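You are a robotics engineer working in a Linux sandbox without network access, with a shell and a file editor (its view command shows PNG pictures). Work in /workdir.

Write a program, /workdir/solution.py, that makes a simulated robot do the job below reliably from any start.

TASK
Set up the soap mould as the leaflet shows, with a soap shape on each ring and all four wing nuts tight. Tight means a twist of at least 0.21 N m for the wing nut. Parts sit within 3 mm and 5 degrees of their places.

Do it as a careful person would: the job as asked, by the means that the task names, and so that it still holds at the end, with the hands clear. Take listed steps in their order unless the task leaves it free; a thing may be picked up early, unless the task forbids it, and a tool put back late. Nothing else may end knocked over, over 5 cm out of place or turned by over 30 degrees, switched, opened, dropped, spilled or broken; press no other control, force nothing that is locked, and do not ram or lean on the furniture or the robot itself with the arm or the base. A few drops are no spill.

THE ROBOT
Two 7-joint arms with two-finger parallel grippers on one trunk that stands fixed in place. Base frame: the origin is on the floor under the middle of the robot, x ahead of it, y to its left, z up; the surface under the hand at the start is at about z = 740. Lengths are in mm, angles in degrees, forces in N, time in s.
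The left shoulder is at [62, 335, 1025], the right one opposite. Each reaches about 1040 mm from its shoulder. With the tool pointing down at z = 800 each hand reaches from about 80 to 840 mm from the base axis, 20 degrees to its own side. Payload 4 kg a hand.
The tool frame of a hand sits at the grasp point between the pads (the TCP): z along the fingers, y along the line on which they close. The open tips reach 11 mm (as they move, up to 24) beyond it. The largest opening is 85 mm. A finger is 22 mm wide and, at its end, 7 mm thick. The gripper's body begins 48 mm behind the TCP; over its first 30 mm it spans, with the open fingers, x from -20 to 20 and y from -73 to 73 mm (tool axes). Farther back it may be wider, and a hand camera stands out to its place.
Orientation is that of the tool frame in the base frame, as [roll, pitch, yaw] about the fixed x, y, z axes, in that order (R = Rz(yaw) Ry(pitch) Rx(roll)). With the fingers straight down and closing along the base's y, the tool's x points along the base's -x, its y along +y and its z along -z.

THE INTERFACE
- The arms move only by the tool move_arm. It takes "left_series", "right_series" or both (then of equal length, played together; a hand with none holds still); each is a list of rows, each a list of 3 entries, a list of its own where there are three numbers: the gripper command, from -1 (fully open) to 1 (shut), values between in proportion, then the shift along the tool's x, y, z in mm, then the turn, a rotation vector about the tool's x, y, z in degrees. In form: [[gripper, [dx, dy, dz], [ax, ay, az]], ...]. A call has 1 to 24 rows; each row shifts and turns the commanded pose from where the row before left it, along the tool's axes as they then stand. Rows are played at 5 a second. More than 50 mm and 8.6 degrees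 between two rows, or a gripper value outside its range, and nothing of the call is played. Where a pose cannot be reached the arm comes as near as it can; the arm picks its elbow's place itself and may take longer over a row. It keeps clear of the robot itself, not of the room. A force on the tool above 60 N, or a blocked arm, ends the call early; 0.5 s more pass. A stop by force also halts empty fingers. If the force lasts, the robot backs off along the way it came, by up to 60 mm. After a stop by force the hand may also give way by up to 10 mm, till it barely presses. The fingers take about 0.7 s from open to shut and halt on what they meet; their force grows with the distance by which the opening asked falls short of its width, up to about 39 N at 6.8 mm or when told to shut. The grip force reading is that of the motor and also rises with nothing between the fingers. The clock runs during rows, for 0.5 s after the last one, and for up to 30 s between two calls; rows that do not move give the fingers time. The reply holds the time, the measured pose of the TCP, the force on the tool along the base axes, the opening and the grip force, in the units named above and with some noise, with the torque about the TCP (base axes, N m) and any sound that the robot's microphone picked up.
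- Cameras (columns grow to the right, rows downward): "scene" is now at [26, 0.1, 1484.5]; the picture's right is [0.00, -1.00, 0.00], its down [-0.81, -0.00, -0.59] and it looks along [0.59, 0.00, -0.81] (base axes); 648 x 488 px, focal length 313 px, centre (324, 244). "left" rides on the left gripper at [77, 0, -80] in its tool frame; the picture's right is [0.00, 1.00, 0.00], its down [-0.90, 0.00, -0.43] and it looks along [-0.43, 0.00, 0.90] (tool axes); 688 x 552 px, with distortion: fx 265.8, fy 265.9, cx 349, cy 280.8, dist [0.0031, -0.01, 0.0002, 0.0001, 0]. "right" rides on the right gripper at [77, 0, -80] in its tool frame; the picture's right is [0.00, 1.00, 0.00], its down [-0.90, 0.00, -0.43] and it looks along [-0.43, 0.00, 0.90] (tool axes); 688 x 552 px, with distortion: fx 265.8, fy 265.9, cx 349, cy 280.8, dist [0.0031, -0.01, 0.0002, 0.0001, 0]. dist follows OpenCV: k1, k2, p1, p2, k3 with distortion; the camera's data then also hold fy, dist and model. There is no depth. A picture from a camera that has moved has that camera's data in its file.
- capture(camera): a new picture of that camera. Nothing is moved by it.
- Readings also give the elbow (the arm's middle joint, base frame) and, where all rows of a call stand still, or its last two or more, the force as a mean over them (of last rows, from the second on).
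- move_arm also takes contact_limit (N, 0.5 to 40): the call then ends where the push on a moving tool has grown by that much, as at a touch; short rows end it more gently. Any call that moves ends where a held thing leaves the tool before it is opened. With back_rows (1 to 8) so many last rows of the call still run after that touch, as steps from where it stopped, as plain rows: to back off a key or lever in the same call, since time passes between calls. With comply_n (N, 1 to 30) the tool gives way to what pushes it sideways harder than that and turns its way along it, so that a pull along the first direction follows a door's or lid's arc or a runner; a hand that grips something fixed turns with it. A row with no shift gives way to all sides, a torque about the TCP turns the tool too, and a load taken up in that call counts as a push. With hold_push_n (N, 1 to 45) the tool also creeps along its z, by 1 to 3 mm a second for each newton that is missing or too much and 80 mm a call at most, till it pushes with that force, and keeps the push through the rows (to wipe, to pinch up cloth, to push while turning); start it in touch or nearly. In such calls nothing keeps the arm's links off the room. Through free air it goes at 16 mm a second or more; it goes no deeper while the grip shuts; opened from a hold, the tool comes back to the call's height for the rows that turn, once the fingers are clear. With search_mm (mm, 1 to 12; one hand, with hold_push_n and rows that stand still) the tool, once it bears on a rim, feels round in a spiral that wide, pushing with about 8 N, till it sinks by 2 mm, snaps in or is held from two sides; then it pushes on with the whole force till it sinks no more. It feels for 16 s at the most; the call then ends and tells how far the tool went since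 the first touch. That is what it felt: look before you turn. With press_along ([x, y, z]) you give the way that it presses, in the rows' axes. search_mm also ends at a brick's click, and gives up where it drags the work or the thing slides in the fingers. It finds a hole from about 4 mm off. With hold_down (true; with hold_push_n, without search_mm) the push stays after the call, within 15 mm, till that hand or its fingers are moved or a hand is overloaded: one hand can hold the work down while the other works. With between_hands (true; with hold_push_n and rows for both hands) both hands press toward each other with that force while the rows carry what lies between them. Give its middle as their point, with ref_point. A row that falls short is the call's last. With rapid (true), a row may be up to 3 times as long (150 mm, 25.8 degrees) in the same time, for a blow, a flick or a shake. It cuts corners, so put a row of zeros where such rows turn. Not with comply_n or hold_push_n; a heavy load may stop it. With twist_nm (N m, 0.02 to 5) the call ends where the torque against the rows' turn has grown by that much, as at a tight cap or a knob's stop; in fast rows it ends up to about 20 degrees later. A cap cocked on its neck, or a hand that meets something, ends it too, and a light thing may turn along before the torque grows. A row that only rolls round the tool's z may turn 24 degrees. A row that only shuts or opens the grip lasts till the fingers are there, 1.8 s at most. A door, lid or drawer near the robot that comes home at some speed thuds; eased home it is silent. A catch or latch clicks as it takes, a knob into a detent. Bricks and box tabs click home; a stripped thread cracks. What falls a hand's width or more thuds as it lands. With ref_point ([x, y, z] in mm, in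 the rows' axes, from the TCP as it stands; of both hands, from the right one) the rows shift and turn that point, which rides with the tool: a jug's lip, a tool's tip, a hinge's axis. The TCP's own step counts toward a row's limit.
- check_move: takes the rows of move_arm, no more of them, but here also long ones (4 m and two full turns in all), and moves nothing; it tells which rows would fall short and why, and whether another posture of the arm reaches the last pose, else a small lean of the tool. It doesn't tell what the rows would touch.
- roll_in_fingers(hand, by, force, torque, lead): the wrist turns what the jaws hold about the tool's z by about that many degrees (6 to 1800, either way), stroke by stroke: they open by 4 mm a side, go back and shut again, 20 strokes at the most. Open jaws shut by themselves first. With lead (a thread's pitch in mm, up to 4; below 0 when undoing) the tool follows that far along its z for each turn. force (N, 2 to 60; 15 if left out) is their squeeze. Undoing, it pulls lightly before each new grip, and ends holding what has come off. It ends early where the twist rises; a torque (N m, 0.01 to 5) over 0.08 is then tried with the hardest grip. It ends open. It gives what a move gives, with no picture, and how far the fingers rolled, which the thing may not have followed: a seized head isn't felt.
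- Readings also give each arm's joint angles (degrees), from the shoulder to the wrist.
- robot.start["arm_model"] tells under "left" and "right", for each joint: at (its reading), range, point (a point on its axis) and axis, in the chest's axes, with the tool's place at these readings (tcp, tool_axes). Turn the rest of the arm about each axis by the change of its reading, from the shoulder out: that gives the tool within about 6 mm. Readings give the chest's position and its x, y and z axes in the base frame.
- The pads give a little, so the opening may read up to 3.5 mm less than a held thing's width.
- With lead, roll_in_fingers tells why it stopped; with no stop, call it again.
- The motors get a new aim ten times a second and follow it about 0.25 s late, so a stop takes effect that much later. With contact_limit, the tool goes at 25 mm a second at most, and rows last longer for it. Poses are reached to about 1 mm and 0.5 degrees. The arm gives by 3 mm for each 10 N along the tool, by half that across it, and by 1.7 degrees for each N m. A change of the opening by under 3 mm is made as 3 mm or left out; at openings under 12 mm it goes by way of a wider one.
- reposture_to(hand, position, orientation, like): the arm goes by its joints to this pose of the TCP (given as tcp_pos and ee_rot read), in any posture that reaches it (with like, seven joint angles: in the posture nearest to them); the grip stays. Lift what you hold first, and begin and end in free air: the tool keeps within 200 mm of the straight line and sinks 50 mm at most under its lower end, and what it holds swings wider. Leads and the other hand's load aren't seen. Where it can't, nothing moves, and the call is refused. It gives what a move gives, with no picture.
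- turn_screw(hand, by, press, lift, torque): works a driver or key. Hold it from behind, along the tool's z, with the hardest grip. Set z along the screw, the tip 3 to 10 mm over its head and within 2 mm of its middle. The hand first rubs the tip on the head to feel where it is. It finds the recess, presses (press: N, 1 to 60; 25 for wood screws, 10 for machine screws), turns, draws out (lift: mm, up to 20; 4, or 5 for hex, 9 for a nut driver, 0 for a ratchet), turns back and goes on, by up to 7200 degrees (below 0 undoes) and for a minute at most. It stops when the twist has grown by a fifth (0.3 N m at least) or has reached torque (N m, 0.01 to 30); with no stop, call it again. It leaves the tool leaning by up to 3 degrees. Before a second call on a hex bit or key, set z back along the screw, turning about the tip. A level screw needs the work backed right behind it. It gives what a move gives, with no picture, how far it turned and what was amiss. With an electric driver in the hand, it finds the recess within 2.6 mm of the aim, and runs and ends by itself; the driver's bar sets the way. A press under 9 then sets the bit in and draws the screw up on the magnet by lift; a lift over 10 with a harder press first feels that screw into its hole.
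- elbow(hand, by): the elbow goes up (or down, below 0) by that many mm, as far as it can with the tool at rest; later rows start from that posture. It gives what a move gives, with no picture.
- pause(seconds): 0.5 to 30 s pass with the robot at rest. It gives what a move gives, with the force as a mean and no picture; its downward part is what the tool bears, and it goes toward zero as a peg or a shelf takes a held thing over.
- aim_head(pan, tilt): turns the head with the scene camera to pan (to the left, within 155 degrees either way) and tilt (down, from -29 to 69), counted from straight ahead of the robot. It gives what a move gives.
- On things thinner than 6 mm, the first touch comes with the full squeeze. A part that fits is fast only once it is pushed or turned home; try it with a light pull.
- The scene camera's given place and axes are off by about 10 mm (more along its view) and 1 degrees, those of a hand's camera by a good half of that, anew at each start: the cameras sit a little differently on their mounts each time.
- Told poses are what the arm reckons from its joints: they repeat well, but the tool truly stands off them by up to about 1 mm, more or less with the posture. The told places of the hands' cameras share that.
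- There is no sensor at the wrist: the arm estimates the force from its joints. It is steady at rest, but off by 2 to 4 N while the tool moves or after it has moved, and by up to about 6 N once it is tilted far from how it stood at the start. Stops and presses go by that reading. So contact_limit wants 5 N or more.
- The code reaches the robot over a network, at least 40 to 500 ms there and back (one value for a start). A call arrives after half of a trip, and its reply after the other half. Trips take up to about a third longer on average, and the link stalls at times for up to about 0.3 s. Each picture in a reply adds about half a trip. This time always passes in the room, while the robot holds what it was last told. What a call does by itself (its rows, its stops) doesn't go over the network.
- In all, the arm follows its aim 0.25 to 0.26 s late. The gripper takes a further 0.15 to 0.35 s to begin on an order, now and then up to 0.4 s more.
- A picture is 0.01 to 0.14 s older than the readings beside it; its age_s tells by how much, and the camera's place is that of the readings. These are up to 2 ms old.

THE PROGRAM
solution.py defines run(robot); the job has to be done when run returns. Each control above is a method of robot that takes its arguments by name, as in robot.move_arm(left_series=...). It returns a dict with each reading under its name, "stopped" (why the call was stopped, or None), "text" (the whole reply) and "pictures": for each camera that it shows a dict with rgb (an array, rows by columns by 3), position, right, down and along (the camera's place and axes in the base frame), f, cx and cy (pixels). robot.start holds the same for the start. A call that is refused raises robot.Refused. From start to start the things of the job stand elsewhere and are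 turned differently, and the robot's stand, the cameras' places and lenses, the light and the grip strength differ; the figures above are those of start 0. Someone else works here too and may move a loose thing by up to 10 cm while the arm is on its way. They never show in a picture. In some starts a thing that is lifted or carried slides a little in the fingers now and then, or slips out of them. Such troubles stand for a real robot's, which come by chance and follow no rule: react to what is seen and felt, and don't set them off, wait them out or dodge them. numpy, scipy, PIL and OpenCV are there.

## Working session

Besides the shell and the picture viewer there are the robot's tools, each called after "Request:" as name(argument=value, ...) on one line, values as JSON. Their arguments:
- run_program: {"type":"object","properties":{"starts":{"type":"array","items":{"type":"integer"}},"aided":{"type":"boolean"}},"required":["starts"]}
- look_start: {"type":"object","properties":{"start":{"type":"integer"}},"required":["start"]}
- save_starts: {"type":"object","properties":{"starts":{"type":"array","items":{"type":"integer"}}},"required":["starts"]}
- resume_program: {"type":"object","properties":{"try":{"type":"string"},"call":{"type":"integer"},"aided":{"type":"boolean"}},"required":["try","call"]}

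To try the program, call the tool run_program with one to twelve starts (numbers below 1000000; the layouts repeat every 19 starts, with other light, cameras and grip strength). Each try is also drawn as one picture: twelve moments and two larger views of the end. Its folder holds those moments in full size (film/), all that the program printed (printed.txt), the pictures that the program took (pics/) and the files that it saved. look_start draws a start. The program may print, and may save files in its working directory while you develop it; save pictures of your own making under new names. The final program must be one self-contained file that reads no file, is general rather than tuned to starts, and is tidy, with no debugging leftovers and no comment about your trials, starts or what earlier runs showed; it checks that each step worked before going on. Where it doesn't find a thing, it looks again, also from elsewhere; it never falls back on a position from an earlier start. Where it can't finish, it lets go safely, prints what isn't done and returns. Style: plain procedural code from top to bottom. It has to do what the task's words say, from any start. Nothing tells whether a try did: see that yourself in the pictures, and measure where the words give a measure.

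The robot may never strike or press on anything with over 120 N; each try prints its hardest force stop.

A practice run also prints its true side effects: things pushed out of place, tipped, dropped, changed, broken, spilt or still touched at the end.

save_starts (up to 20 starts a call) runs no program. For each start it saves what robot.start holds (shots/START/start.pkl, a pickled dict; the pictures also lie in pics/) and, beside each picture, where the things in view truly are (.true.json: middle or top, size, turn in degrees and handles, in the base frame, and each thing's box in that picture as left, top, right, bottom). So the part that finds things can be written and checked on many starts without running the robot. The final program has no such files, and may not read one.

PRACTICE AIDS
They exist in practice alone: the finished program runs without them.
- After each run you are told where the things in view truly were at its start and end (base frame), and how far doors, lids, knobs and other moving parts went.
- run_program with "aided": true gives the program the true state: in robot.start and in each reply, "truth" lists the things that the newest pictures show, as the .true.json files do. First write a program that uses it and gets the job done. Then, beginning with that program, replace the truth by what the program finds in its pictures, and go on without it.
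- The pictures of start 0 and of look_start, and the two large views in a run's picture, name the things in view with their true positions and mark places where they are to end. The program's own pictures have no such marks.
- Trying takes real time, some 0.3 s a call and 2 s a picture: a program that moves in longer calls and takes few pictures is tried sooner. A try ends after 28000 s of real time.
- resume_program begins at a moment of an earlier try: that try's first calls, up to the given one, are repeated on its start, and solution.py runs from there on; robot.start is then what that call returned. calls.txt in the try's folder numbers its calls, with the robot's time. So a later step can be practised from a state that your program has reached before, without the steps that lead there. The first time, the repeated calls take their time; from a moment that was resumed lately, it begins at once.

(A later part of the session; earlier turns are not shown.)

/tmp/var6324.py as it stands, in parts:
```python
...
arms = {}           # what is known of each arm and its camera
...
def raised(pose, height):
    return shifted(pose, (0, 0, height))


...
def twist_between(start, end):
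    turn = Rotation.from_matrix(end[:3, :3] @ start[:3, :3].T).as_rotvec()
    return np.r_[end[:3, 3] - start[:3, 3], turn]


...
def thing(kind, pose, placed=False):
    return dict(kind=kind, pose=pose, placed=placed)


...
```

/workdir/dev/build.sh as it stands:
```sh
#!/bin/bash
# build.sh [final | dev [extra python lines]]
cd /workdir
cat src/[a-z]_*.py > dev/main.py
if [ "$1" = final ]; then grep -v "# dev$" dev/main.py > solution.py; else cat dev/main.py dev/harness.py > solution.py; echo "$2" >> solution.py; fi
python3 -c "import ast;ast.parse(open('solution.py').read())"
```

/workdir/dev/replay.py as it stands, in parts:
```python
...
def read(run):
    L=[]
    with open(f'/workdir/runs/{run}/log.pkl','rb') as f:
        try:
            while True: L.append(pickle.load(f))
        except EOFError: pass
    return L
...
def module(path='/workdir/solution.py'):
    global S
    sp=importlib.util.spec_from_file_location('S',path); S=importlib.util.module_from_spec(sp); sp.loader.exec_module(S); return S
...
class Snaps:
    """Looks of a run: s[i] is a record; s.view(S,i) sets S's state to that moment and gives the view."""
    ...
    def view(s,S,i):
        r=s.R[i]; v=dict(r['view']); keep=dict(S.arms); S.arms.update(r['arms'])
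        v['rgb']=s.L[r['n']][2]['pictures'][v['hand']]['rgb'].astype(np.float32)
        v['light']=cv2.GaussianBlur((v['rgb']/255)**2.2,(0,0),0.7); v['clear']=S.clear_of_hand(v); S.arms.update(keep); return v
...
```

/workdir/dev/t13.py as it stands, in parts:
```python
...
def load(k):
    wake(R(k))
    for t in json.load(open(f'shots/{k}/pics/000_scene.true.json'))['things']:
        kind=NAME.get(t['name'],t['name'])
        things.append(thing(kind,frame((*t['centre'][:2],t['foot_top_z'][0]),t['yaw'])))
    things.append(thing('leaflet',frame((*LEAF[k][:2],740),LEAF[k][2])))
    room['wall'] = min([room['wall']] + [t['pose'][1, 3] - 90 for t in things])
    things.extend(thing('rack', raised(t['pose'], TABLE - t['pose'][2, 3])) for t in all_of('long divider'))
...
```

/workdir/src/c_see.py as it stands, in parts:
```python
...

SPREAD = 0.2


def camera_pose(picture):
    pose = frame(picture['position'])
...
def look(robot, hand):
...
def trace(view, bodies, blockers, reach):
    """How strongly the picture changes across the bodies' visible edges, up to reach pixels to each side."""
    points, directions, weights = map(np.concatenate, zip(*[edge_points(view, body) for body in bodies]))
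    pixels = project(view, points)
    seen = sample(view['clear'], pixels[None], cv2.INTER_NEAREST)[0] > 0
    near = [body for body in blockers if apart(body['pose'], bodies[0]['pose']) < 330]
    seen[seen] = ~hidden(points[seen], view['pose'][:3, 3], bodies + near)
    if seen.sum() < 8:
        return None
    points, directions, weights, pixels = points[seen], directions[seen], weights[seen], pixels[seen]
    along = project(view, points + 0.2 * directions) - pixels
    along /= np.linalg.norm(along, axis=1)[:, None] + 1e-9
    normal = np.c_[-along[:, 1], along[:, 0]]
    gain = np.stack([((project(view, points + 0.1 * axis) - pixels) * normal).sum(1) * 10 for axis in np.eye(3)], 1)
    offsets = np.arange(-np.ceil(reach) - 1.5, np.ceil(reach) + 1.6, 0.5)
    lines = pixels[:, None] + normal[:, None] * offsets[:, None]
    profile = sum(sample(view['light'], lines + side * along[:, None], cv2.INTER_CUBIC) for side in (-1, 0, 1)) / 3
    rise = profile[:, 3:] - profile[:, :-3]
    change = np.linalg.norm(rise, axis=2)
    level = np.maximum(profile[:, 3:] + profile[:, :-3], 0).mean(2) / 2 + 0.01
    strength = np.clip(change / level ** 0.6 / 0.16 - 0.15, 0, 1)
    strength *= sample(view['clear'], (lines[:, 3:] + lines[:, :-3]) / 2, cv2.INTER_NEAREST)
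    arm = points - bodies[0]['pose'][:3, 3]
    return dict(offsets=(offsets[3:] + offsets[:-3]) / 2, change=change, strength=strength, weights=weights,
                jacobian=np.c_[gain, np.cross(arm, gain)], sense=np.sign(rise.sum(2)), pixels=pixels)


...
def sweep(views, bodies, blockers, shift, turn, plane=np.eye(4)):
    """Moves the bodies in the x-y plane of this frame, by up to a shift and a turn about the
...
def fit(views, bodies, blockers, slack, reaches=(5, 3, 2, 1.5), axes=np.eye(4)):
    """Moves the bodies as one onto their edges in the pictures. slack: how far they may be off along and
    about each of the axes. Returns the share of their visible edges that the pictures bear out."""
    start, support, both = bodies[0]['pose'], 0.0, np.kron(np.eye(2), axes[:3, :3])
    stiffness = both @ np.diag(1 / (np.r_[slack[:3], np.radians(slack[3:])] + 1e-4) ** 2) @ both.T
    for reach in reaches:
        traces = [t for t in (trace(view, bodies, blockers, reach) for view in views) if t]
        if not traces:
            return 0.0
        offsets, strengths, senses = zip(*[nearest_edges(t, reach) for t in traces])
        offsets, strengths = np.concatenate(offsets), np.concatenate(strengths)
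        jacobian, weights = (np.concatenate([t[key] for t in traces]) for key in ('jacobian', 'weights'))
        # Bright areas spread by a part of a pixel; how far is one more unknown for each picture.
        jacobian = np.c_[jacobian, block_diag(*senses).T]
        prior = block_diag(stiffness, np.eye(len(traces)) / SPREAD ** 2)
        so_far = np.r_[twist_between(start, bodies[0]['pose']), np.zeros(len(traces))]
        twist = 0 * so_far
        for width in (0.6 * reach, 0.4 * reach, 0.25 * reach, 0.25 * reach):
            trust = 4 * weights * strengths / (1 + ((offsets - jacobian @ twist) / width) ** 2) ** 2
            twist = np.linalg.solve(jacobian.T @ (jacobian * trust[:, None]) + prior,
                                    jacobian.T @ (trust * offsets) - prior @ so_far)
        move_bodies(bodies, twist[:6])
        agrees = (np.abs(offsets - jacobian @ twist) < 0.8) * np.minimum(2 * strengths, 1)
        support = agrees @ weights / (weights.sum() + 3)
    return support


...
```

View /tmp/o.png

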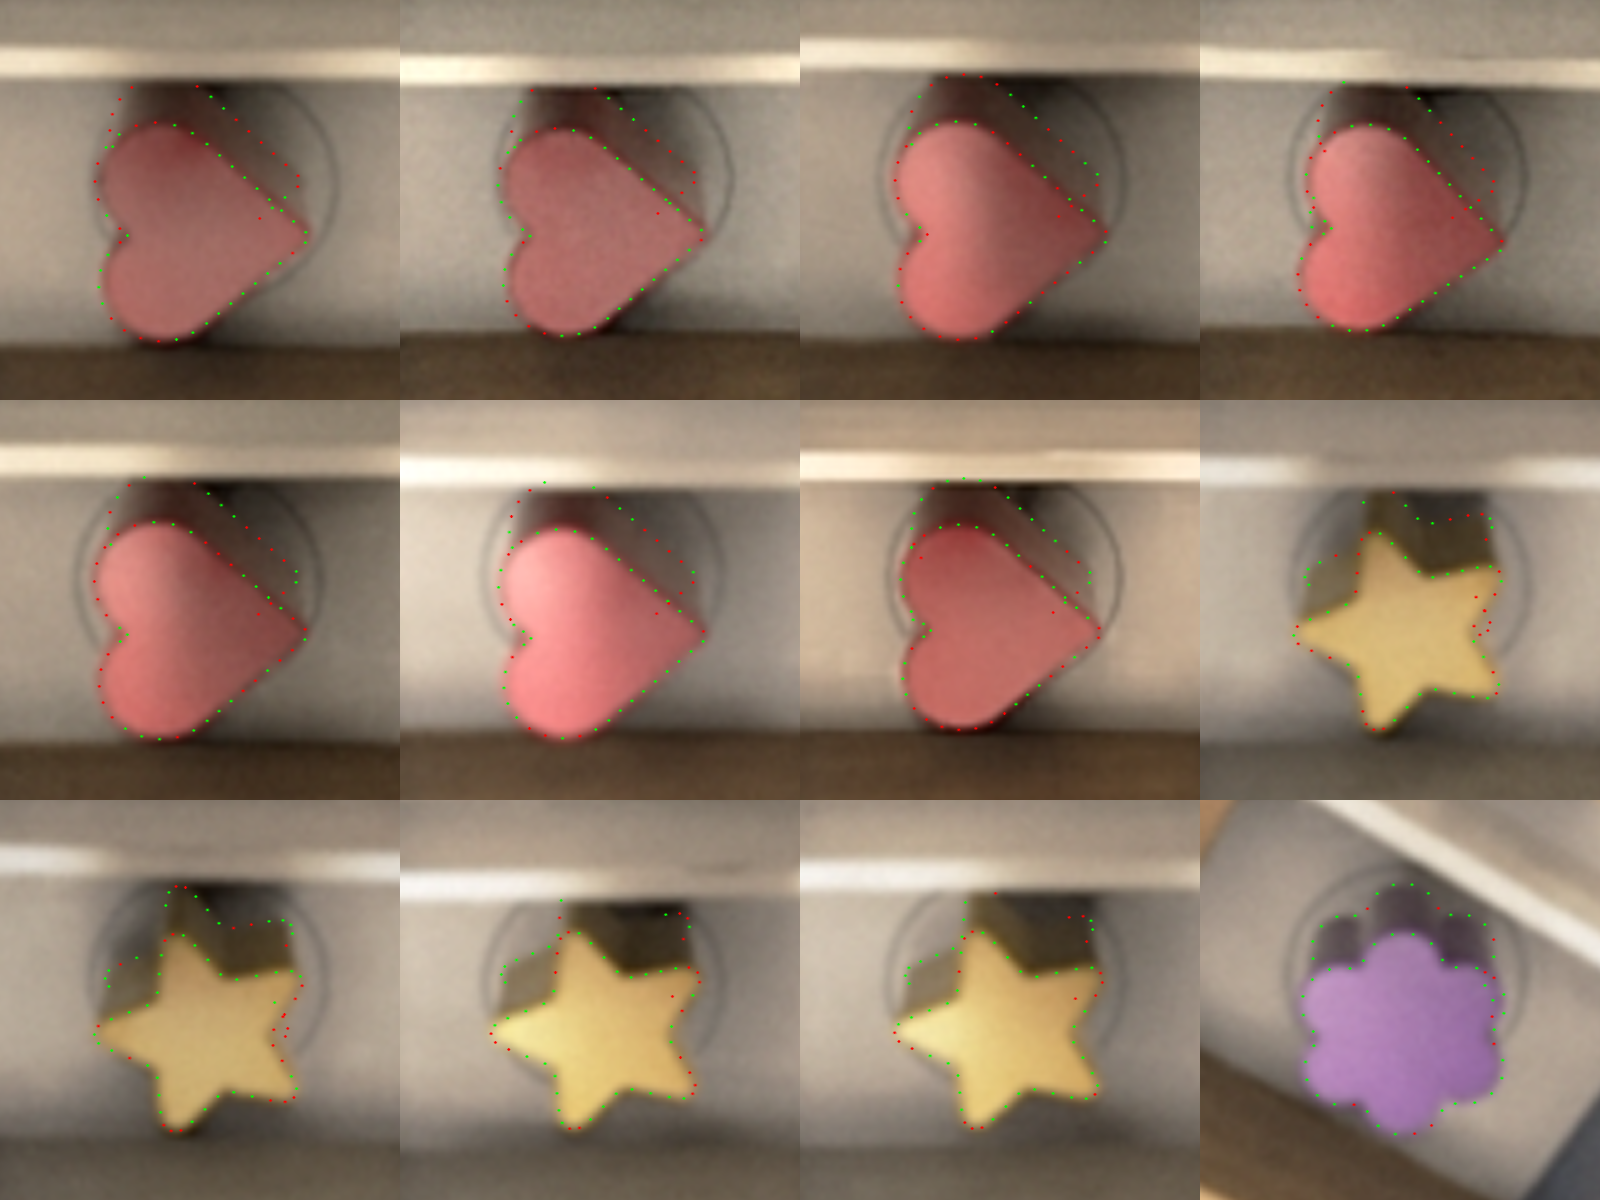

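```bash
cd /workdir; ls runs | wc -l; ls runs | tr '\n' ' '; echo; grep -l "left the tool" runs/*/debug.txt runs/*/printed.txt runs/*/calls.txt 2>/dev/null; grep -h "left the tool" runs/*/debug.txt | cut -c1-420; grep -v "^  #" runs/024_start14/debug.txt | awk '/^end wall/{p=1} p' | grep -v "trials" | cut -c1-110 | head -50
```

```text
45
002_start1 003_start0 004_start0 005_start11 005_start5 006_start0 007_start0 007_start10 007_start13 007_start5 008_start0 008_start9 010_start10 010_start13 011_start10 011_start13 011_start5 012_start10 012_start13 012_start5 013_start10 013_start13 013_start5 014_start10 014_start13 014_start5 015_start13 016_start13 017_start13 018_start13 019_start13 020_start13 021_start13 022_start13 023_start13 024_start0 024_start1 024_start10 024_start14 024_start18 024_start3 024_start4 024_start5 024_start7 024_start9 
runs/024_start14/debug.txt
runs/013_start13/printed.txt
runs/024_start14/printed.txt
  # 143 move_arm right {} t 266.1 [380.9, -17.0, 890.0] [-179.8, -0.1, 24.0] w 0.0 F [0.4, -0.3, -0.3] M [-0.09, -0.03, 0.02] stopped in row 17 (right hand): the held thing left the tool; the commanded pose is now the measured one ['heard: thud']
Trying again: the hand was stopped in row 17 (right hand): the held thing left the tool; the commanded pose is now the measured one.
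end wall right 135 
      hover end wall 0.94 err [ 0.9 -0.2  0. ] -0.2 tilt 0.0/0
      near end wall 0.80 err [0.9 0.1 0. ] -0.2 tilt 0.0/0
      width 12.1 11.4
Trying again: the hand was stopped in row 17 (right hand): the held thing left the tool; the commanded pose is
end wall right 133 
      hover end wall 0.44 err [-1.4 11.2 -0. ] 0.1 tilt 0.0/0
Trying again: the end wall is not where it was.
      stock end wall 0.30 err [ 7.2 -3.8  0. ] -0.6 tilt 0.0/0
      stock end wall 0.93 err [ 0.9  0.  -0. ] -0.1 tilt 0.0/0
      stock long divider 0.93 err [ 0.9 -0.1  0. ] -0.1 tilt 0.0/0
      stock cross divider 0.94 err [ 1.2  0.5 -0. ] -0.2 tilt 0.0/0
      found 0.49 end wall 0.52 err [ -1.8 -12.   -0. ] -0.4 tilt 0.0/75
      found 0.36 end wall 0.43 err [ 9.6  8.8 -0. ] 178.8 tilt 0.0/75
      found 0.16 end wall 0.30 err [ 62.2 -41.5   8. ] -0.3 tilt 0.0/75
      found 0.16 end wall 0.30 err [-53.3  11.4  -0. ] 179.5 tilt 0.0/75
      found 0.40 end wall 0.49 err [-2.7 -5.4 -0. ] 4.1 tilt 0.0/75
      found 0.32 end wall 0.40 err [19.1 30.7  0. ] 3.2 tilt 0.0/75
      found 0.17 end wall 0.31 err [-100.4   -0.5    8. ] -138.1 tilt 0.0/75
      found 0.17 end wall 0.22 err [-1.7 54.3  0. ] -130.2 tilt 0.0/75
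      found 0.31 end wall 0.38 err [  1.2 -16.4   8. ] -177.3 tilt 0.0/75
      found 0.22 end wall 0.23 err [11.1 13.   8. ] 171.0 tilt 0.0/75
      found 0.16 end wall 0.21 err [-79.3  54.2   8. ] -173.9 tilt 0.0/75
      found 0.13 end wall 0.13 err [-80.8  13.4   0. ] -141.7 tilt 0.0/75
      found 0.40 end wall 0.44 err [ 0.8  0.5 -0. ] -171.5 tilt 0.0/75
      found 0.38 end wall 0.49 err [30.4 39.4  8. ] -172.4 tilt 0.0/75
      found 0.17 end wall 0.29 err [-40.3  48.4   0. ] 160.3 tilt 0.0/0
      found 0.17 end wall 0.26 err [ 81.4 -23.3   8. ] 8.2 tilt 0.0/75
      found 0.33 end wall 0.34 err [ -5.3 -28.7   8. ] -2.0 tilt 0.0/75
      found 0.27 end wall 0.31 err [8.5 0.1 8. ] 177.1 tilt 0.0/75
      found 0.15 end wall 0.21 err [ 7.  28.9 -0. ] 21.7 tilt 0.0/75
      found 0.14 end wall 0.29 err [-76.8  18.9   8. ] -1.9 tilt 0.0/75
end wall right 124 
      hover end wall 0.94 err [0.3 0.9 0. ] -0.2 tilt 0.0/0
      near end wall 0.86 err [0.6 0.1 0. ] -0.1 tilt 0.0/0
      width 12.1 11.4
      side view 0.87 [-1.9  0.2  0.1]
      held 0.78 mould 0.84 slid [ 0.5 -0.   0.4] [ 0.  -0.   0.1]
             end wall 0.78 err [ 1.8  0.1 -0.7] -0.4 tilt 0.2/0
      off [  1.3   1.2 -45.1] [-0.   0.3  0.3]
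      side view 0.88 [-1.9  0.7  0. ]
      held 0.77 mould 0.80 slid [0.  0.  0.1] [0. 0. 0.]
             end wall 0.77 err [ 1.4 -0.3 -0.5] 0.0 tilt 0.3/0
      off [-0.1 -0.1 -0.4] [-0.2 -0.2 -0.1]
      line up 0 [ 0.01 -0.08 -0.28] -0.13
      lowered to 37.6 [0.8 0.1 0.2]
      wiggle 1.5 [-0.4  0.9 -6.6] False [ 0.3 -0.7 -0.4]
      lowered to -0.5 [ 0.2 -1.7  4.1]
      side view 0.87 [-1.9  1.2  0.8]
      held 0.78 mould 0.77 slid [0.2 0.1 0. ] [ 0.  -0.1  0. ]
```

```bash
cd /workdir; export OMP_NUM_THREADS=1; grep -n "left the tool" -B3 -A3 runs/013_start13/printed.txt | cut -c1-330; sed -n '/# 13[5-9] /,/# 150 /p' runs/024_start14/debug.txt | cut -c1-200 | head -24; cat > /tmp/o3.py <<'E'
import sys,io,contextlib; sys.path.insert(0,'/workdir/dev')
from replay import *
S=module(); P=Snaps('024_start14')
idx=[i for i,r in enumerate(P.R) if r['n']>143][:8]
ims=[]
for i in idx:
    r=P.R[i]; print(r['n'],r['caller'],r['above'],[ (t['centre'],t['yaw'],t['tilt'],t['foot_top_z']) for t in r['truth'] if t['name']=='end wall'])
for i in idx[2:6]: ims.append(P.view(S,i)['rgb'][...,::-1].astype(np.uint8))
cv2.imwrite('/tmp/o.png',np.vstack([np.hstack(ims[:2]),np.hstack(ims[2:])]))
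E
python3 /tmp/o3.py
```

```text
51-      hover end wall 0.93 err [0.9 1.6 0. ] -0.3 tilt 0.0/0
52-      near end wall 0.82 err [1.  0.8 0. ] -0.4 tilt 0.0/0
53-      width 12.1 11.4
54:  # 119 move_arm right {} t 213.5 [652.5, -321.1, 822.1] [-180.0, 0.1, 88.8] w 0.0 F [0.5, -0.6, -0.2] M [0.25, -0.12, -0.02] stopped in row 1 (right hand): the held thing left the tool; the commanded pose is now the measured one []
55-Traceback (most recent call last):
56-  File "<frozen runpy>", line 203, in _run_module_as_main
57-  File "<frozen runpy>", line 88, in _run_code
--
70-    ~~~~~~^^^^^^^^^^^^^^^^^^^^^^^^^^^^^^^^^^^^^^^^^^^^^^^^^^^^^^^^^^^^^^^^^^^^^^^^^
71-  File "solution.py", line 399, in travel
72-    raise Trouble('the %s hand was %s' % (hand, stopped))
73:<run_path>.Trouble: the right hand was stopped in row 1 (right hand): the held thing left the tool; the commanded pose is now the measured one
  # 136 move_arm right {} t 254.6 [364.2, -160.7, 826.5] [180.0, -0.3, -82.4] w 22.8 F [1.7, -0.6, 1.5] M [0.05, 0.27, 0.12]  []
  # 137 pause right {'seconds': 0.5} t 255.7 [364.3, -160.7, 826.6] [180.0, -0.3, -82.4] w 22.8 F [1.7, -0.6, 1.5] M [0.05, 0.28, 0.12]  []
      near end wall 0.80 err [0.9 0.1 0. ] -0.2 tilt 0.0/0
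  # 139 move_arm right {} t 256.9 [364.7, -161.2, 819.8] [-180.0, 0.2, -82.4] w 22.8 F [0.1, 0.2, 0.5] M [-0.06, 0.24, 0.03]  []
  # 140 move_arm right {'contact_limit': 8} t 259.4 [365.0, -161.2, 786.4] [-179.9, 0.2, -81.8] w 22.8 F [0.7, 1.1, 0.9] M [-0.35, 0.12, 0.07]  []
  # 141 move_arm right {} t 260.6 [364.9, -161.2, 786.4] [-180.0, -0.3, -81.9] w 12.1 F [1.0, 0.7, 0.2] M [-0.34, 0.17, 0.12]  []
      width 12.1 11.4
  # 142 move_arm right {} t 261.9 [365.7, -161.1, 806.7] [-180.0, -0.3, -81.8] w 12.1 F [0.3, 0.4, -2.1] M [-0.29, 0.21, -0.05]  []
  # 143 move_arm right {} t 266.1 [380.9, -17.0, 890.0] [-179.8, -0.1, 24.0] w 0.0 F [0.4, -0.3, -0.3] M [-0.09, -0.03, 0.02] stopped in row 17 (right hand): the held thing left the tool; the commande
Trying again: the hand was stopped in row 17 (right hand): the held thing left the tool; the commanded pose is now the measured one.
  # 144 move_arm right {} t 267.4 [381.0, -17.0, 890.1] [-179.8, -0.2, 23.9] w 8.0 F [0.5, -0.6, 0.2] M [-0.02, -0.03, 0.0]  []
  # 145 move_arm right {} t 268.8 [381.1, -17.0, 950.4] [-179.8, -0.2, 23.9] w 8.0 F [1.0, 1.0, -2.6] M [-0.43, 0.26, -0.1]  []
  # 146 move_arm right {} t 270.5 [381.1, -17.0, 950.1] [-179.8, -0.2, 23.9] w 85.2 F [1.0, 1.0, -2.4] M [-0.42, 0.25, -0.08]  []
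  # 147 move_arm right {} t 273.3 [329.9, -335.5, 1029.8] [179.8, -0.2, 90.0] w 85.2 F [0.8, 0.9, -0.2] M [-0.24, 0.25, -0.07]  []
  # 148 move_arm left {} t 276.2 [461.6, 66.0, 1003.3] [-180.0, -5.2, 90.1] w 84.8 F [0.1, 0.5, -1.0] M [-0.09, 0.27, 0.01]  []
  # 149 pause right {'seconds': 0.5} t 277.4 [330.0, -334.7, 1029.9] [-180.0, 0.0, 89.9] w 85.2 F [1.2, 0.7, 0.0] M [-0.11, 0.34, 0.06]  []
  # 151 move_arm left {} t 278.9 [399.9, 66.6, 1004.3] [179.8, -5.0, 90.0] w 84.8 F [0.2, -0.3, -0.1] M [0.17, 0.22, -0.11]  []
  # 152 pause right {'seconds': 0.5} t 280.0 [330.0, -334.7, 1029.9] [179.9, 0.0, 89.9] w 85.2 F [1.6, 1.1, 0.5] M [-0.31, 0.37, 0.01]  []
  # 154 move_arm left {} t 284.0 [329.5, 479.0, 1030.9] [-179.9, -0.1, 90.2] w 84.8 F [0.4, -0.8, -0.4] M [0.1, 0.05, -0.03]  []
  # 155 move_arm right {} t 287.2 [430.8, -57.2, 1003.8] [-179.8, -4.9, 90.1] w 85.2 F [-0.1, 0.9, -1.1] M [-0.29, -0.01, 0.09]  []
  # 156 pause right {'seconds': 0.5} t 288.3 [430.8, -57.1, 1003.6] [-179.8, -4.9, 90.1] w 85.2 F [0.0, 1.0, -1.2] M [-0.3, -0.01, 0.09]  []
  # 158 move_arm right {} t 290.4 [399.8, -55.6, 1003.3] [179.7, -4.9, 90.1] w 85.2 F [0.3, 0.6, 0.8] M [-0.08, 0.01, 0.14]  []
  # 159 pause right {'seconds': 0.5} t 291.6 [399.8, -55.6, 1003.1] [179.8, -4.9, 90.1] w 85.2 F [0.3, 0.7, 0.8] M [-0.1, -0.01, 0.14]  []
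end wall right 133 
150 look_around find_mould_anew [([327.0, -169.0, 768.0], -82.0, 0, [748.0, 788.0]), ([380.0, -76.0, 760.0], -24.0, 75, [740.0, 781.0]), ([365.0, -161.0, 788.0], -82.0, 0, [768.0, 809.0]), ([364.0, -161.0, 768.0], -82.0, 0, [748.0, 788.0])]
153 look_around find_mould_anew [([327.0, -169.0, 768.0], -82.0, 0, [748.0, 788.0]), ([380.0, -76.0, 760.0], -24.0, 75, [740.0, 781.0]), ([365.0, -161.0, 788.0], -82.0, 0, [768.0, 809.0]), ([364.0, -161.0, 768.0], -82.0, 0, [748.0, 788.0])]
157 look_around take_stock [([327.0, -169.0, 768.0], -82.0, 0, [748.0, 788.0]), ([380.0, -76.0, 760.0], -24.0, 75, [740.0, 781.0]), ([365.0, -161.0, 788.0], -82.0, 0, [768.0, 809.0]), ([364.0, -161.0, 768.0], -82.0, 0, [748.0, 788.0])]
160 look_around take_stock [([327.0, -169.0, 768.0], -82.0, 0, [748.0, 788.0]), ([380.0, -76.0, 760.0], -24.0, 75, [740.0, 781.0]), ([365.0, -161.0, 788.0], -82.0, 0, [768.0, 809.0]), ([364.0, -161.0, 768.0], -82.0, 0, [748.0, 788.0])]
164 take set_part [([327.0, -169.0, 768.0], -82.0, 0, [748.0, 788.0]), ([380.0, -76.0, 760.0], -24.0, 75, [740.0, 781.0]), ([365.0, -161.0, 788.0], -82.0, 0, [768.0, 809.0]), ([364.0, -161.0, 768.0], -82.0, 0, [748.0, 788.0])]
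169 look_around find_mould_anew [([327.0, -169.0, 768.0], -82.0, 0, [748.0, 788.0]), ([380.0, -76.0, 760.0], -24.0, 75, [740.0, 781.0]), ([365.0, -161.0, 788.0], -82.0, 0, [768.0, 809.0]), ([364.0, -161.0, 768.0], -82.0, 0, [748.0, 788.0])]
172 look_around find_mould_anew [([327.0, -169.0, 768.0], -82.0, 0, [748.0, 788.0]), ([380.0, -76.0, 760.0], -24.0, 75, [740.0, 781.0]), ([365.0, -161.0, 788.0], -82.0, 0, [768.0, 809.0]), ([364.0, -161.0, 768.0], -82.0, 0, [748.0, 788.0])]
176 look_around take_stock [([327.0, -169.0, 768.0], -82.0, 0, [748.0, 788.0]), ([380.0, -76.0, 760.0], -24.0, 75, [740.0, 781.0]), ([365.0, -161.0, 788.0], -82.0, 0, [768.0, 809.0]), ([364.0, -161.0, 768.0], -82.0, 0, [748.0, 788.0])]
```

View /tmp/o.png

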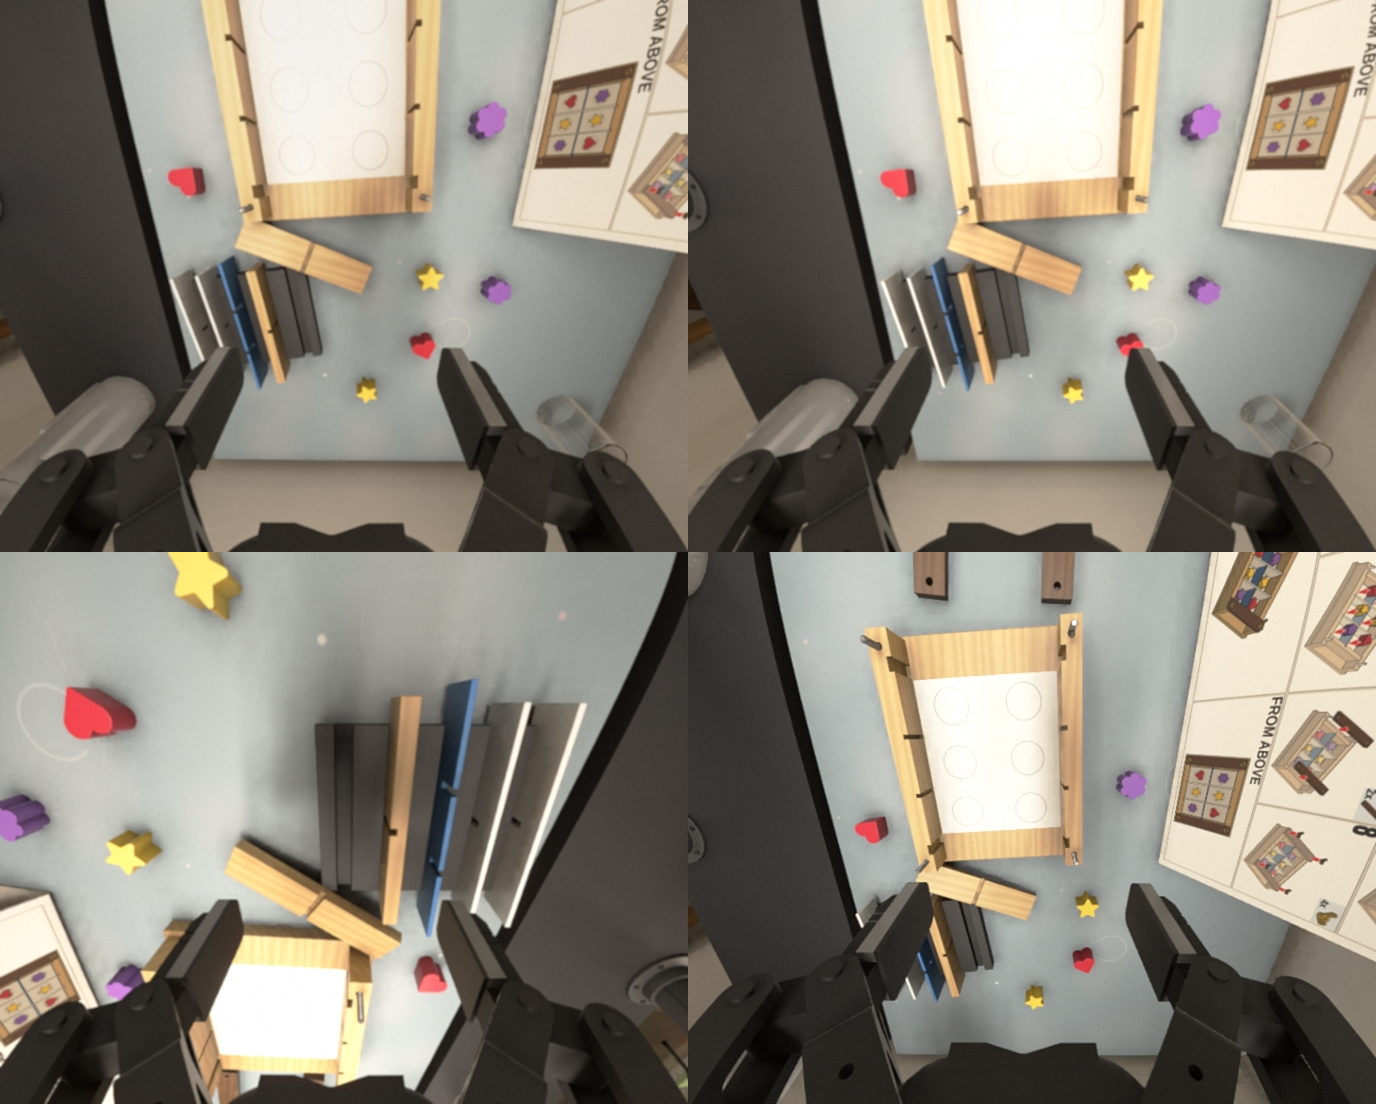

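```bash
cd /workdir; cat /tmp/c.py; echo ------; cat /tmp/m.py; ls -la /tmp/024*; echo; for s in 0 1 5 10 14 18; do grep -v "^  #" runs/024_start$s/debug.txt | awk '/ width /{f=1} /held .* slid/{if(f){print};f=0}' | python3 -c "
import sys,re
for l in sys.stdin:
    v=[float(x) for x in re.findall(r'-?\d+\.\d*',l)]
    if max(map(abs,v[2:5]))>2.6 or max(map(abs,v[5:]))>2.6: print($s,l.strip())"; done
```

```text
import sys; sys.path.insert(0,'/workdir/dev')
from replay import *
S=module()
for run in ('024_start3','024_start7'):
    V,A=pickle.load(open('/tmp/%s.pkl'%run,'rb')); S.arms.update(A)
    for v in V[-4:]:
        b=[t for t in v['things'] if t['kind']=='base'][0]
        body=S.thing('base',b['pose']); S.sweep([v],[body],[],16,2); p=body['pose']
        s=S.fit([v],[body],[],(10,10,10,3,3,3),(8,5,3,2,1.5))
        t1=S.twist_between(b['pose'],body['pose'])
        s2=S.fit([v],[body],[],(10,10,10,3,3,3),(12,8,8,5,3,2,1.5))
        t2=S.twist_between(b['pose'],body['pose'])
        print(run,v['n'],S.twist_between(b['pose'],p)[:2],round(s,2),t1[:3],np.degrees(t1[3:]),round(s2,2),t2[:3],np.degrees(t2[3:]))
------
import sys; sys.path.insert(0,'/workdir/dev')
from replay import *
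S=module()
ims=[]
for a in sys.argv[1:]:
    run,ns=a.split(':')
    V,A=pickle.load(open('/tmp/%s.pkl'%run,'rb')); S.arms.update(A)
    for n in ns.split(','):
        v=V[int(n)] if int(n)<0 else [v for v in V if v['n']==int(n)][0]
        im=overlay(S,v,[t for t in v['things'] if t['kind'] not in ('leaflet','rack')],sc=1)
        cv2.putText(im,run+' '+str(v['n']),(5,20),0,0.6,(0,255,255),2); ims.append(cv2.resize(im,(480,385),interpolation=cv2.INTER_AREA))
while len(ims)%4: ims.append(ims[0]*0)
cv2.imwrite('/tmp/o.png',np.vstack([np.hstack(ims[i:i+4]) for i in range(0,len(ims),4)]))
-rw-r--r-- 1 agent agent  688530182 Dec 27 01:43 /tmp/024_start1.pkl
-rw-r--r-- 1 agent agent 1672431373 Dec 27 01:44 /tmp/024_start18.pkl
-rw-r--r-- 1 agent agent  132939427 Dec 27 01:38 /tmp/024_start3.pkl
-rw-r--r-- 1 agent agent   94957100 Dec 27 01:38 /tmp/024_start7.pkl
-rw-r--r-- 1 agent agent   56975113 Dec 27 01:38 /tmp/024_start9.pkl

0 held 0.63 mould 0.85 slid [ 2.3  0.7 -6. ] [-0.  -1.2 -0.2]
5 held 0.73 mould 0.80 slid [ 2.9  0.1 -1.8] [0.  1.4 0.2]
5 held 0.72 mould 0.71 slid [ 3.   0.1 -2.1] [0.  2.1 0.1]
5 held 0.72 mould 0.78 slid [ 2.8  0.3 -1.7] [0.  1.5 0. ]
10 held 0.66 mould 0.82 slid [ 1.  -0.  -1.5] [ 0.   4.3 -0. ]
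14 held 0.85 mould 0.91 slid [-7.4  0.3 19.7] [ 0.  -0.   0.1]
18 held 0.88 mould 0.78 slid [-0.1  0.   3.7] [0.  0.  0.1]
18 held 0.55 mould 0.75 slid [19.3  0.3 -1.7] [ 0.   0.  -0.3]
18 held 0.70 mould 0.76 slid [-1.8  0.2  3. ] [-0.   1.3 -0.6]
```

```bash
cd /workdir; rm -f /tmp/024_start1.pkl /tmp/024_start18.pkl; grep -n -B14 -A22 "slid \[-7.4" runs/024_start14/debug.txt | cut -c1-190; grep -h "slid" runs/01[3-9]*/printed.txt runs/01[3-9]*/debug.txt runs/02[0-3]*/debug.txt 2>/dev/null | python3 -c "
import sys,re
for l in sys.stdin:
    v=[float(x) for x in re.findall(r'-?\d+\.\d*',l.split('slid')[1])]
    if v and max(map(abs,v[:3]))>5: print(l.strip())" | sort | uniq | head -20
```

```text
132-  # 104 move_arm left {} t 198.3 [214.4, 429.6, 820.1] [179.6, -24.0, -90.2] w 32.5 F [0.8, -1.1, -1.2] M [0.05, 0.15, 0.12]  []
133-  # 105 pause right {'seconds': 0.5} t 199.5 [330.1, -334.6, 1029.5] [-179.7, 0.3, 89.7] w 85.2 F [1.6, 0.6, 0.4] M [-0.04, 0.26, 0.0]  []
134-      near long wall 0.98 err [ 0.2  0.2 -0. ] 0.4 tilt 0.0/0
135-  # 107 move_arm left {} t 200.6 [213.6, 430.0, 814.3] [-179.8, -24.0, -90.9] w 32.5 F [0.8, -0.7, 0.3] M [0.12, 0.12, 0.24]  []
136-  # 108 move_arm left {'contact_limit': 8} t 203.1 [214.8, 429.8, 778.8] [-179.8, -24.0, -90.9] w 32.5 F [-0.8, -1.4, -1.5] M [0.06, 0.03, 0.3]  []
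137-  # 109 move_arm left {} t 204.4 [214.7, 429.8, 779.0] [-179.8, -23.9, -90.4] w 20.1 F [0.2, -0.7, -0.4] M [-0.02, 0.04, 0.2]  []
138-      width 20.1 20.0
139-  # 110 move_arm left {} t 205.7 [214.3, 430.8, 799.7] [-179.8, -23.9, -90.4] w 20.1 F [0.0, -1.1, -0.4] M [-0.02, 0.09, -0.14]  []
140-  # 111 move_arm left {} t 209.7 [321.2, 94.1, 886.1] [179.6, -24.4, -86.3] w 20.1 F [0.4, -1.0, -2.8] M [-0.03, 0.07, 0.19]  []
141-  # 112 move_arm right {} t 214.5 [501.3, -80.8, 1028.2] [180.0, 14.9, -45.0] w 85.2 F [-0.5, -1.0, 0.9] M [-0.13, -0.06, -0.16]  []
142-  # 113 pause right {'seconds': 0.5} t 215.7 [501.4, -80.9, 1028.3] [-179.9, 14.9, -44.8] w 85.2 F [-0.7, -1.2, 0.6] M [-0.09, -0.07, -0.17]  []
143-  # 115 pause right {'seconds': 0.5} t 217.1 [501.3, -80.9, 1028.2] [-179.9, 14.9, -44.8] w 85.2 F [-0.8, -1.2, 0.6] M [-0.1, -0.08, -0.18]  []
144-      side view 0.87 [ 2.7 -0.2  0.7]
145-      trials [np.float64(0.39), np.float64(0.36), np.float64(0.85)]
146:      held 0.85 mould 0.91 slid [-7.4  0.3 19.7] [ 0.  -0.   0.1]
147-             long wall 0.85 err [-0.6 -0.1  0.7] 0.4 tilt 0.5/1
148-      off [0.8 2.5 1.9] [ 0.4 -0.3  0.5]
149-  # 117 move_arm left {} t 218.8 [321.1, 95.6, 888.7] [179.6, -24.4, -85.8] w 20.1 F [-0.1, -1.8, -3.0] M [0.07, 0.06, 0.03]  []
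150-  # 118 move_arm left {} t 219.7 [322.3, 96.9, 888.1] [179.6, -24.4, -85.8] w 20.1 F [0.6, 0.0, -3.0] M [-0.14, 0.15, 0.06]  []
151-      line up 2 [-0.32 -0.03 -0.03] 0.04
152-  # 119 move_arm left {'contact_limit': 8} t 220.9 [321.7, 96.6, 881.4] [179.5, -24.4, -85.8] w 20.1 F [0.6, -1.9, -2.8] M [0.3, 0.26, 0.05]  []
153-      lowered to 63.3 [ 0.6 -1.9 -2.8]
154-  # 120 move_arm left {'contact_limit': 12} t 226.4 [321.8, 97.5, 874.4] [179.7, -24.1, -85.9] w 20.1 F [1.0, -2.1, -2.2] M [0.03, 0.28, 0.09]  []
155-      wiggle 1.5 [ 0.1  0.9 -7. ] False [ 1.  -2.1 -2.2]
156-  # 121 move_arm left {'contact_limit': 8} t 232.2 [321.3, 97.3, 817.8] [179.8, -24.1, -86.0] w 20.1 F [1.1, -1.6, 2.3] M [0.14, 0.05, 0.21] stopped in row 24 (left hand): the force on t
157-      lowered to -0.3 [ 1.1 -1.6  2.3]
158-  # 122 pause right {'seconds': 0.5} t 233.3 [501.3, -80.8, 1028.3] [-179.9, 14.9, -44.8] w 85.2 F [-0.1, -0.8, 0.2] M [-0.16, 0.04, -0.13]  []
159-  # 124 pause right {'seconds': 0.5} t 234.8 [501.3, -80.8, 1028.3] [-179.9, 14.9, -44.8] w 85.2 F [-0.1, -0.9, 0.2] M [-0.16, 0.04, -0.14]  []
160-      side view 0.86 [ 2.9 -0.1  1. ]
161-      trials [np.float64(0.85), np.float64(0.83), np.float64(0.79)]
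162-      held 0.85 mould 0.86 slid [-0.1 -0.   0. ] [ 0.  -0.1 -0. ]
163-             long wall 0.85 err [-0.3  0.   0.2] -0.0 tilt 0.2/0
164-      home? long wall [-0.3  0.7  0. ] [ 0.1  0.1 -0. ] 0.4
165-  # 126 move_arm left {} t 236.8 [321.3, 97.3, 817.8] [179.8, -24.2, -86.0] w 27.5 F [0.7, -1.3, 1.0] M [0.25, 0.06, 0.25]  []
166-  # 127 move_arm left {} t 238.7 [321.7, 98.0, 908.2] [179.9, -24.1, -86.0] w 27.5 F [0.2, -0.5, -0.8] M [-0.02, 0.17, -0.03]  []
167-  # 128 move_arm left {} t 240.2 [321.8, 98.0, 907.9] [179.8, -24.2, -85.9] w 84.8 F [0.3, -0.6, -0.6] M [0.0, 0.18, -0.03]  []
168-  # 129 pause right {'seconds': 0.5} t 241.4 [501.3, -80.9, 1028.3] [-179.9, 14.9, -44.8] w 85.2 F [0.3, 0.1, -0.3] M [-0.22, 0.06, -0.14]  []
held 0.79 mould 0.91 slid [ 5.6 -0.1 -0.5] [-0.1 -0.   0.2] off [-5.8  0.1 -0.7] [0.1 0.1 0.1]
held 0.79 mould 0.92 slid [-5.6  3.2  1. ] [-4.3  1.1 -0.3] off [5.6 3.3 1.1] [4.6 0.8 0. ]
held 0.82 mould 0.88 slid [1.4 0.  8. ] [-0.  -0.4  0.1] off [  1.5  -1.  -37.1] [ 0.4  0.  -0.1]
```

```bash
cd /workdir; python3 - <<'E'
import re
def sub(fn,a,b,cnt=1):
    s=open(fn).read(); assert s.count(a)>=1,(fn,a); open(fn,'w').write(s.replace(a,b) if cnt==0 else s.replace(a,b,cnt))
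c='src/c_see.py'
sub(c,"\n\nSPREAD = 0.2\n","")
sub(c,"""    arm = points - bodies[0]['pose'][:3, 3]
    return dict(offsets=(offsets[3:] + offsets[:-3]) / 2, change=change, strength=strength, weights=weights,
                jacobian=np.c_[gain, np.cross(arm, gain)], sense=np.sign(rise.sum(2)), pixels=pixels)
""","""    lever, across = points - bodies[0]['pose'][:3, 3], bodies[0]['pose'][:3, 1]
    return dict(offsets=(offsets[3:] + offsets[:-3]) / 2, change=change, strength=strength, weights=weights,
                pixels=pixels,  # dev
                jacobian=np.c_[gain, np.cross(lever, gain)], sense=np.sign(rise.sum(2)),
                widening=gain @ across * np.sign(lever @ across))
""")
sub(c,"""        # Bright areas spread by a part of a pixel; how far is one more unknown for each picture.
        jacobian = np.c_[jacobian, block_diag(*senses).T]
        prior = block_diag(stiffness, np.eye(len(traces)) / SPREAD ** 2)
        so_far = np.r_[twist_between(start, bodies[0]['pose']), np.zeros(len(traces))]
""","""        # Two more unknowns for each picture: how far bright areas spread, and how wide the light makes a body look.
        jacobian = np.c_[jacobian, block_diag(*senses).T, block_diag(*[t['widening'] for t in traces]).T]
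        prior = block_diag(stiffness, np.eye(2 * len(traces)) / 0.2 ** 2)
        so_far = np.r_[twist_between(start, bodies[0]['pose']), np.zeros(2 * len(traces))]
""")
E
dev/build.sh dev "VERBOSE=True"; export OMP_NUM_THREADS=1; cat > /tmp/c.py <<'E'
import sys,time; sys.path.insert(0,'/workdir/dev')
from replay import *
S=module()
for run in ('024_start3','024_start7'):
    V,A=pickle.load(open('/tmp/%s.pkl'%run,'rb')); S.arms.update(A)
    for v in V[-4:]:
        b=[t for t in v['things'] if t['kind']=='base'][0]; out=[]; t0=time.time()
        for h in (0,-12,12):
            body=S.thing('base',S.raised(b['pose'],h)); S.sweep([v],[body],[],25,3)
            s=S.fit([v],[body],[],(10,10,10,3,3,3),(12,8,8,5,3,2,1.5))
            out.append((round(s,2),S.twist_between(b['pose'],body['pose'])[:3].round().tolist()))
        print(run,v['n'],v['hand'],out,round(time.time()-t0,1))
E
python3 /tmp/c.py | sed 's/np.float64//g'; ls shots | wc -l; ls dev
```

```text
024_start3 41 right [((0.98), [2.0, -0.0, 9.0]), ((0.41), [0.0, -8.0, -14.0]), ((0.98), [2.0, -0.0, 9.0])] 0.1
024_start3 44 right [((0.99), [1.0, -1.0, 12.0]), ((0.36), [9.0, 2.0, -11.0]), ((0.99), [1.0, -1.0, 12.0])] 0.1
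024_start3 47 right [((0.99), [-1.0, -2.0, 10.0]), ((0.47), [-0.0, 2.0, -5.0]), ((0.99), [-1.0, -2.0, 10.0])] 0.1
024_start3 50 right [((0.98), [-5.0, 3.0, 11.0]), ((0.3), [-15.0, -1.0, -13.0]), ((0.98), [-5.0, 3.0, 11.0])] 0.1
024_start7 25 left [((0.52), [-7.0, 18.0, 7.0]), ((0.3), [-18.0, 20.0, -11.0]), ((0.99), [-8.0, 17.0, 11.0])] 0.1
024_start7 28 left [((0.97), [-9.0, 17.0, 12.0]), ((0.49), [-7.0, 11.0, -11.0]), ((0.97), [-9.0, 17.0, 12.0])] 0.1
024_start7 31 left [((0.96), [2.0, 20.0, 11.0]), ((0.52), [6.0, 12.0, -14.0]), ((0.96), [2.0, 20.0, 11.0])] 0.1
024_start7 36 left [((0.98), [5.0, 9.0, 12.0]), ((0.44), [2.0, 20.0, -18.0]), ((0.98), [5.0, 9.0, 12.0])] 0.1
39
b1.py
b2.py
build.sh
cam0.py
caps.py
cmd.py
dims.py
dims2.py
exp1.py
exp2.py
expo.py
g.png
g2.png
grid.py
harness.py
joints.py
jumps.py
lib0.py
lib1.py
m1.png
m2.png
main.py
mont.py
replay.py
slides.py
snap.py
state.py
t1.py
t10.py
t11.py
t12.py
t13.py
t2.py
t3.py
t4.py
t5.py
t6.py
t7.py
t8.py
t9.py
```

```bash
cd /workdir; grep -B7 -A9 "SHORT" runs/024_start18/debug.txt | cut -c1-260 | head -40; grep -v "^  #" runs/024_start18/debug.txt | tail -22 | cut -c1-120
```

```text
  # 762 move_arm left {} t 1154.7 [684.7, -142.5, 934.8] [-179.2, -24.8, -45.4] w 39.6 F [1.1, 0.2, 0.6] M [-0.15, -0.01, 0.24]  []
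  # 763 move_arm left {} t 1156.1 [684.8, -142.4, 934.6] [-179.2, -24.7, -45.4] w 85.3 F [0.8, 0.3, 0.6] M [-0.16, -0.05, 0.25]  []
  # 764 pause right {'seconds': 0.5} t 1157.2 [330.0, -334.7, 1030.5] [179.9, -0.1, 90.2] w 85.3 F [1.1, -1.2, 0.6] M [0.26, 0.03, 0.08]  []
      placed wing nut 0.83 at [ 685.4 -142.3  825.8] 45.5
      home? wing nut [-0.8  1.9 -0. ] [-0.  -0.   0.7] 0.0
wing nut left 131 
  # 766 move_arm left {} t 1161.2 [698.8, -8.9, 913.3] [-179.1, -8.5, -104.1] w 85.3 F [0.6, 0.0, -1.2] M [-0.17, 0.0, -0.03]  ['left hand out of reach, approached as far as the arm can: row 10 (row 10: joint 4 at its end (1 is at the shoulder); short by 7.0 m
      SHORT left [791. 153. 859.] [699.  -9. 913.] [ 24.1  74.1 -19.5   2.2  11.  101.2  77.4]
  # 767 move_arm left {} t 1164.1 [419.5, 50.3, 1029.6] [-179.5, 0.0, -104.2] w 85.3 F [-0.1, -0.3, -0.2] M [-0.02, -0.24, 0.23]  []
  # 768 reposture_to left {'position': [420.0, 153.4141241965763, 1030.0], 'orientation': [179.99999999999997, 0.0, -174.96791367137124]} t 1169.1 [420.0, 153.7, 1030.4] [-179.9, 0.1, -174.8] w 85.3 F [-0.4, -2.0, 0.0] M [0.06, -0.13, 0.27]  []
  # 769 move_arm left {} t 1172.6 [791.5, 151.5, 860.3] [-179.9, 11.9, -175.0] w 85.3 F [2.0, -0.5, 0.1] M [-0.24, 0.15, 0.15]  []
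  # 770 pause right {'seconds': 0.5} t 1173.7 [330.0, -334.8, 1030.5] [179.9, -0.1, 90.2] w 85.3 F [1.8, -0.5, 1.6] M [0.1, 0.17, 0.08]  []
      hover wing nut 0.94 at [793.4 153.8 749. ] 5.0
  # 772 move_arm left {} t 1175.6 [791.7, 154.3, 797.3] [179.7, 12.2, -175.0] w 26.6 F [-0.8, -0.7, 0.5] M [-0.11, -0.11, 0.23]  []
  # 773 pause right {'seconds': 0.5} t 1176.7 [330.0, -334.7, 1030.4] [179.9, -0.1, 90.2] w 85.3 F [1.9, -0.6, 1.5] M [0.1, 0.17, 0.09]  []
      near wing nut 0.86 at [793.4 154.3 749. ] 4.9
  # 775 move_arm left {} t 1177.7 [790.5, 154.3, 791.2] [-179.9, 12.1, -175.3] w 26.6 F [0.9, -1.9, 0.5] M [0.03, 0.04, 0.48]  []
      width 14.8 14.6
      trials [np.float64(0.79), np.float64(0.74), np.float64(0.71), np.float64(0.68)]
      held 0.79 mould 0.77 slid [-0.1  0.4  0. ] [-0.   0.   0.3]
             wing nut 0.79 at [685.3  81.4 857.8] 89.7
      stud 0.55 [-0.4  0.8]
      off [-0.1  0.6 -0.4] [ 0.  -0.2  0.3]
      line up 1 [0.29 0.01 0.27] 0.35
      lowered to 5.4 [-0.3 -0.2 -0.1]
      wiggle 1.5 [-0.5  0.8 -4.5] False [-1.1  0.2  1.9]
      lowered to 0.9 [-2.6  0.9  5.7]
      placed wing nut 0.89 at [685.2  82.2 825.3] 89.4
      home? wing nut [-0.1 -0.4 -0. ] [-0.   0.  -0.5] 0.0
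Trying again: no wing nut is within reach.
Trying again: no wing nut is within reach.
Trying again: no wing nut is within reach.
Trying again: no wing nut is within reach.
Trying again: no wing nut is within reach.
Trying again: no wing nut is within reach.
Trying again: no wing nut is within reach.
Trying again: no wing nut is within reach.
Giving up: a wing nut cannot be set.
Not done: 1 x wing nut to set, 4 x wing nut to tighten.
```

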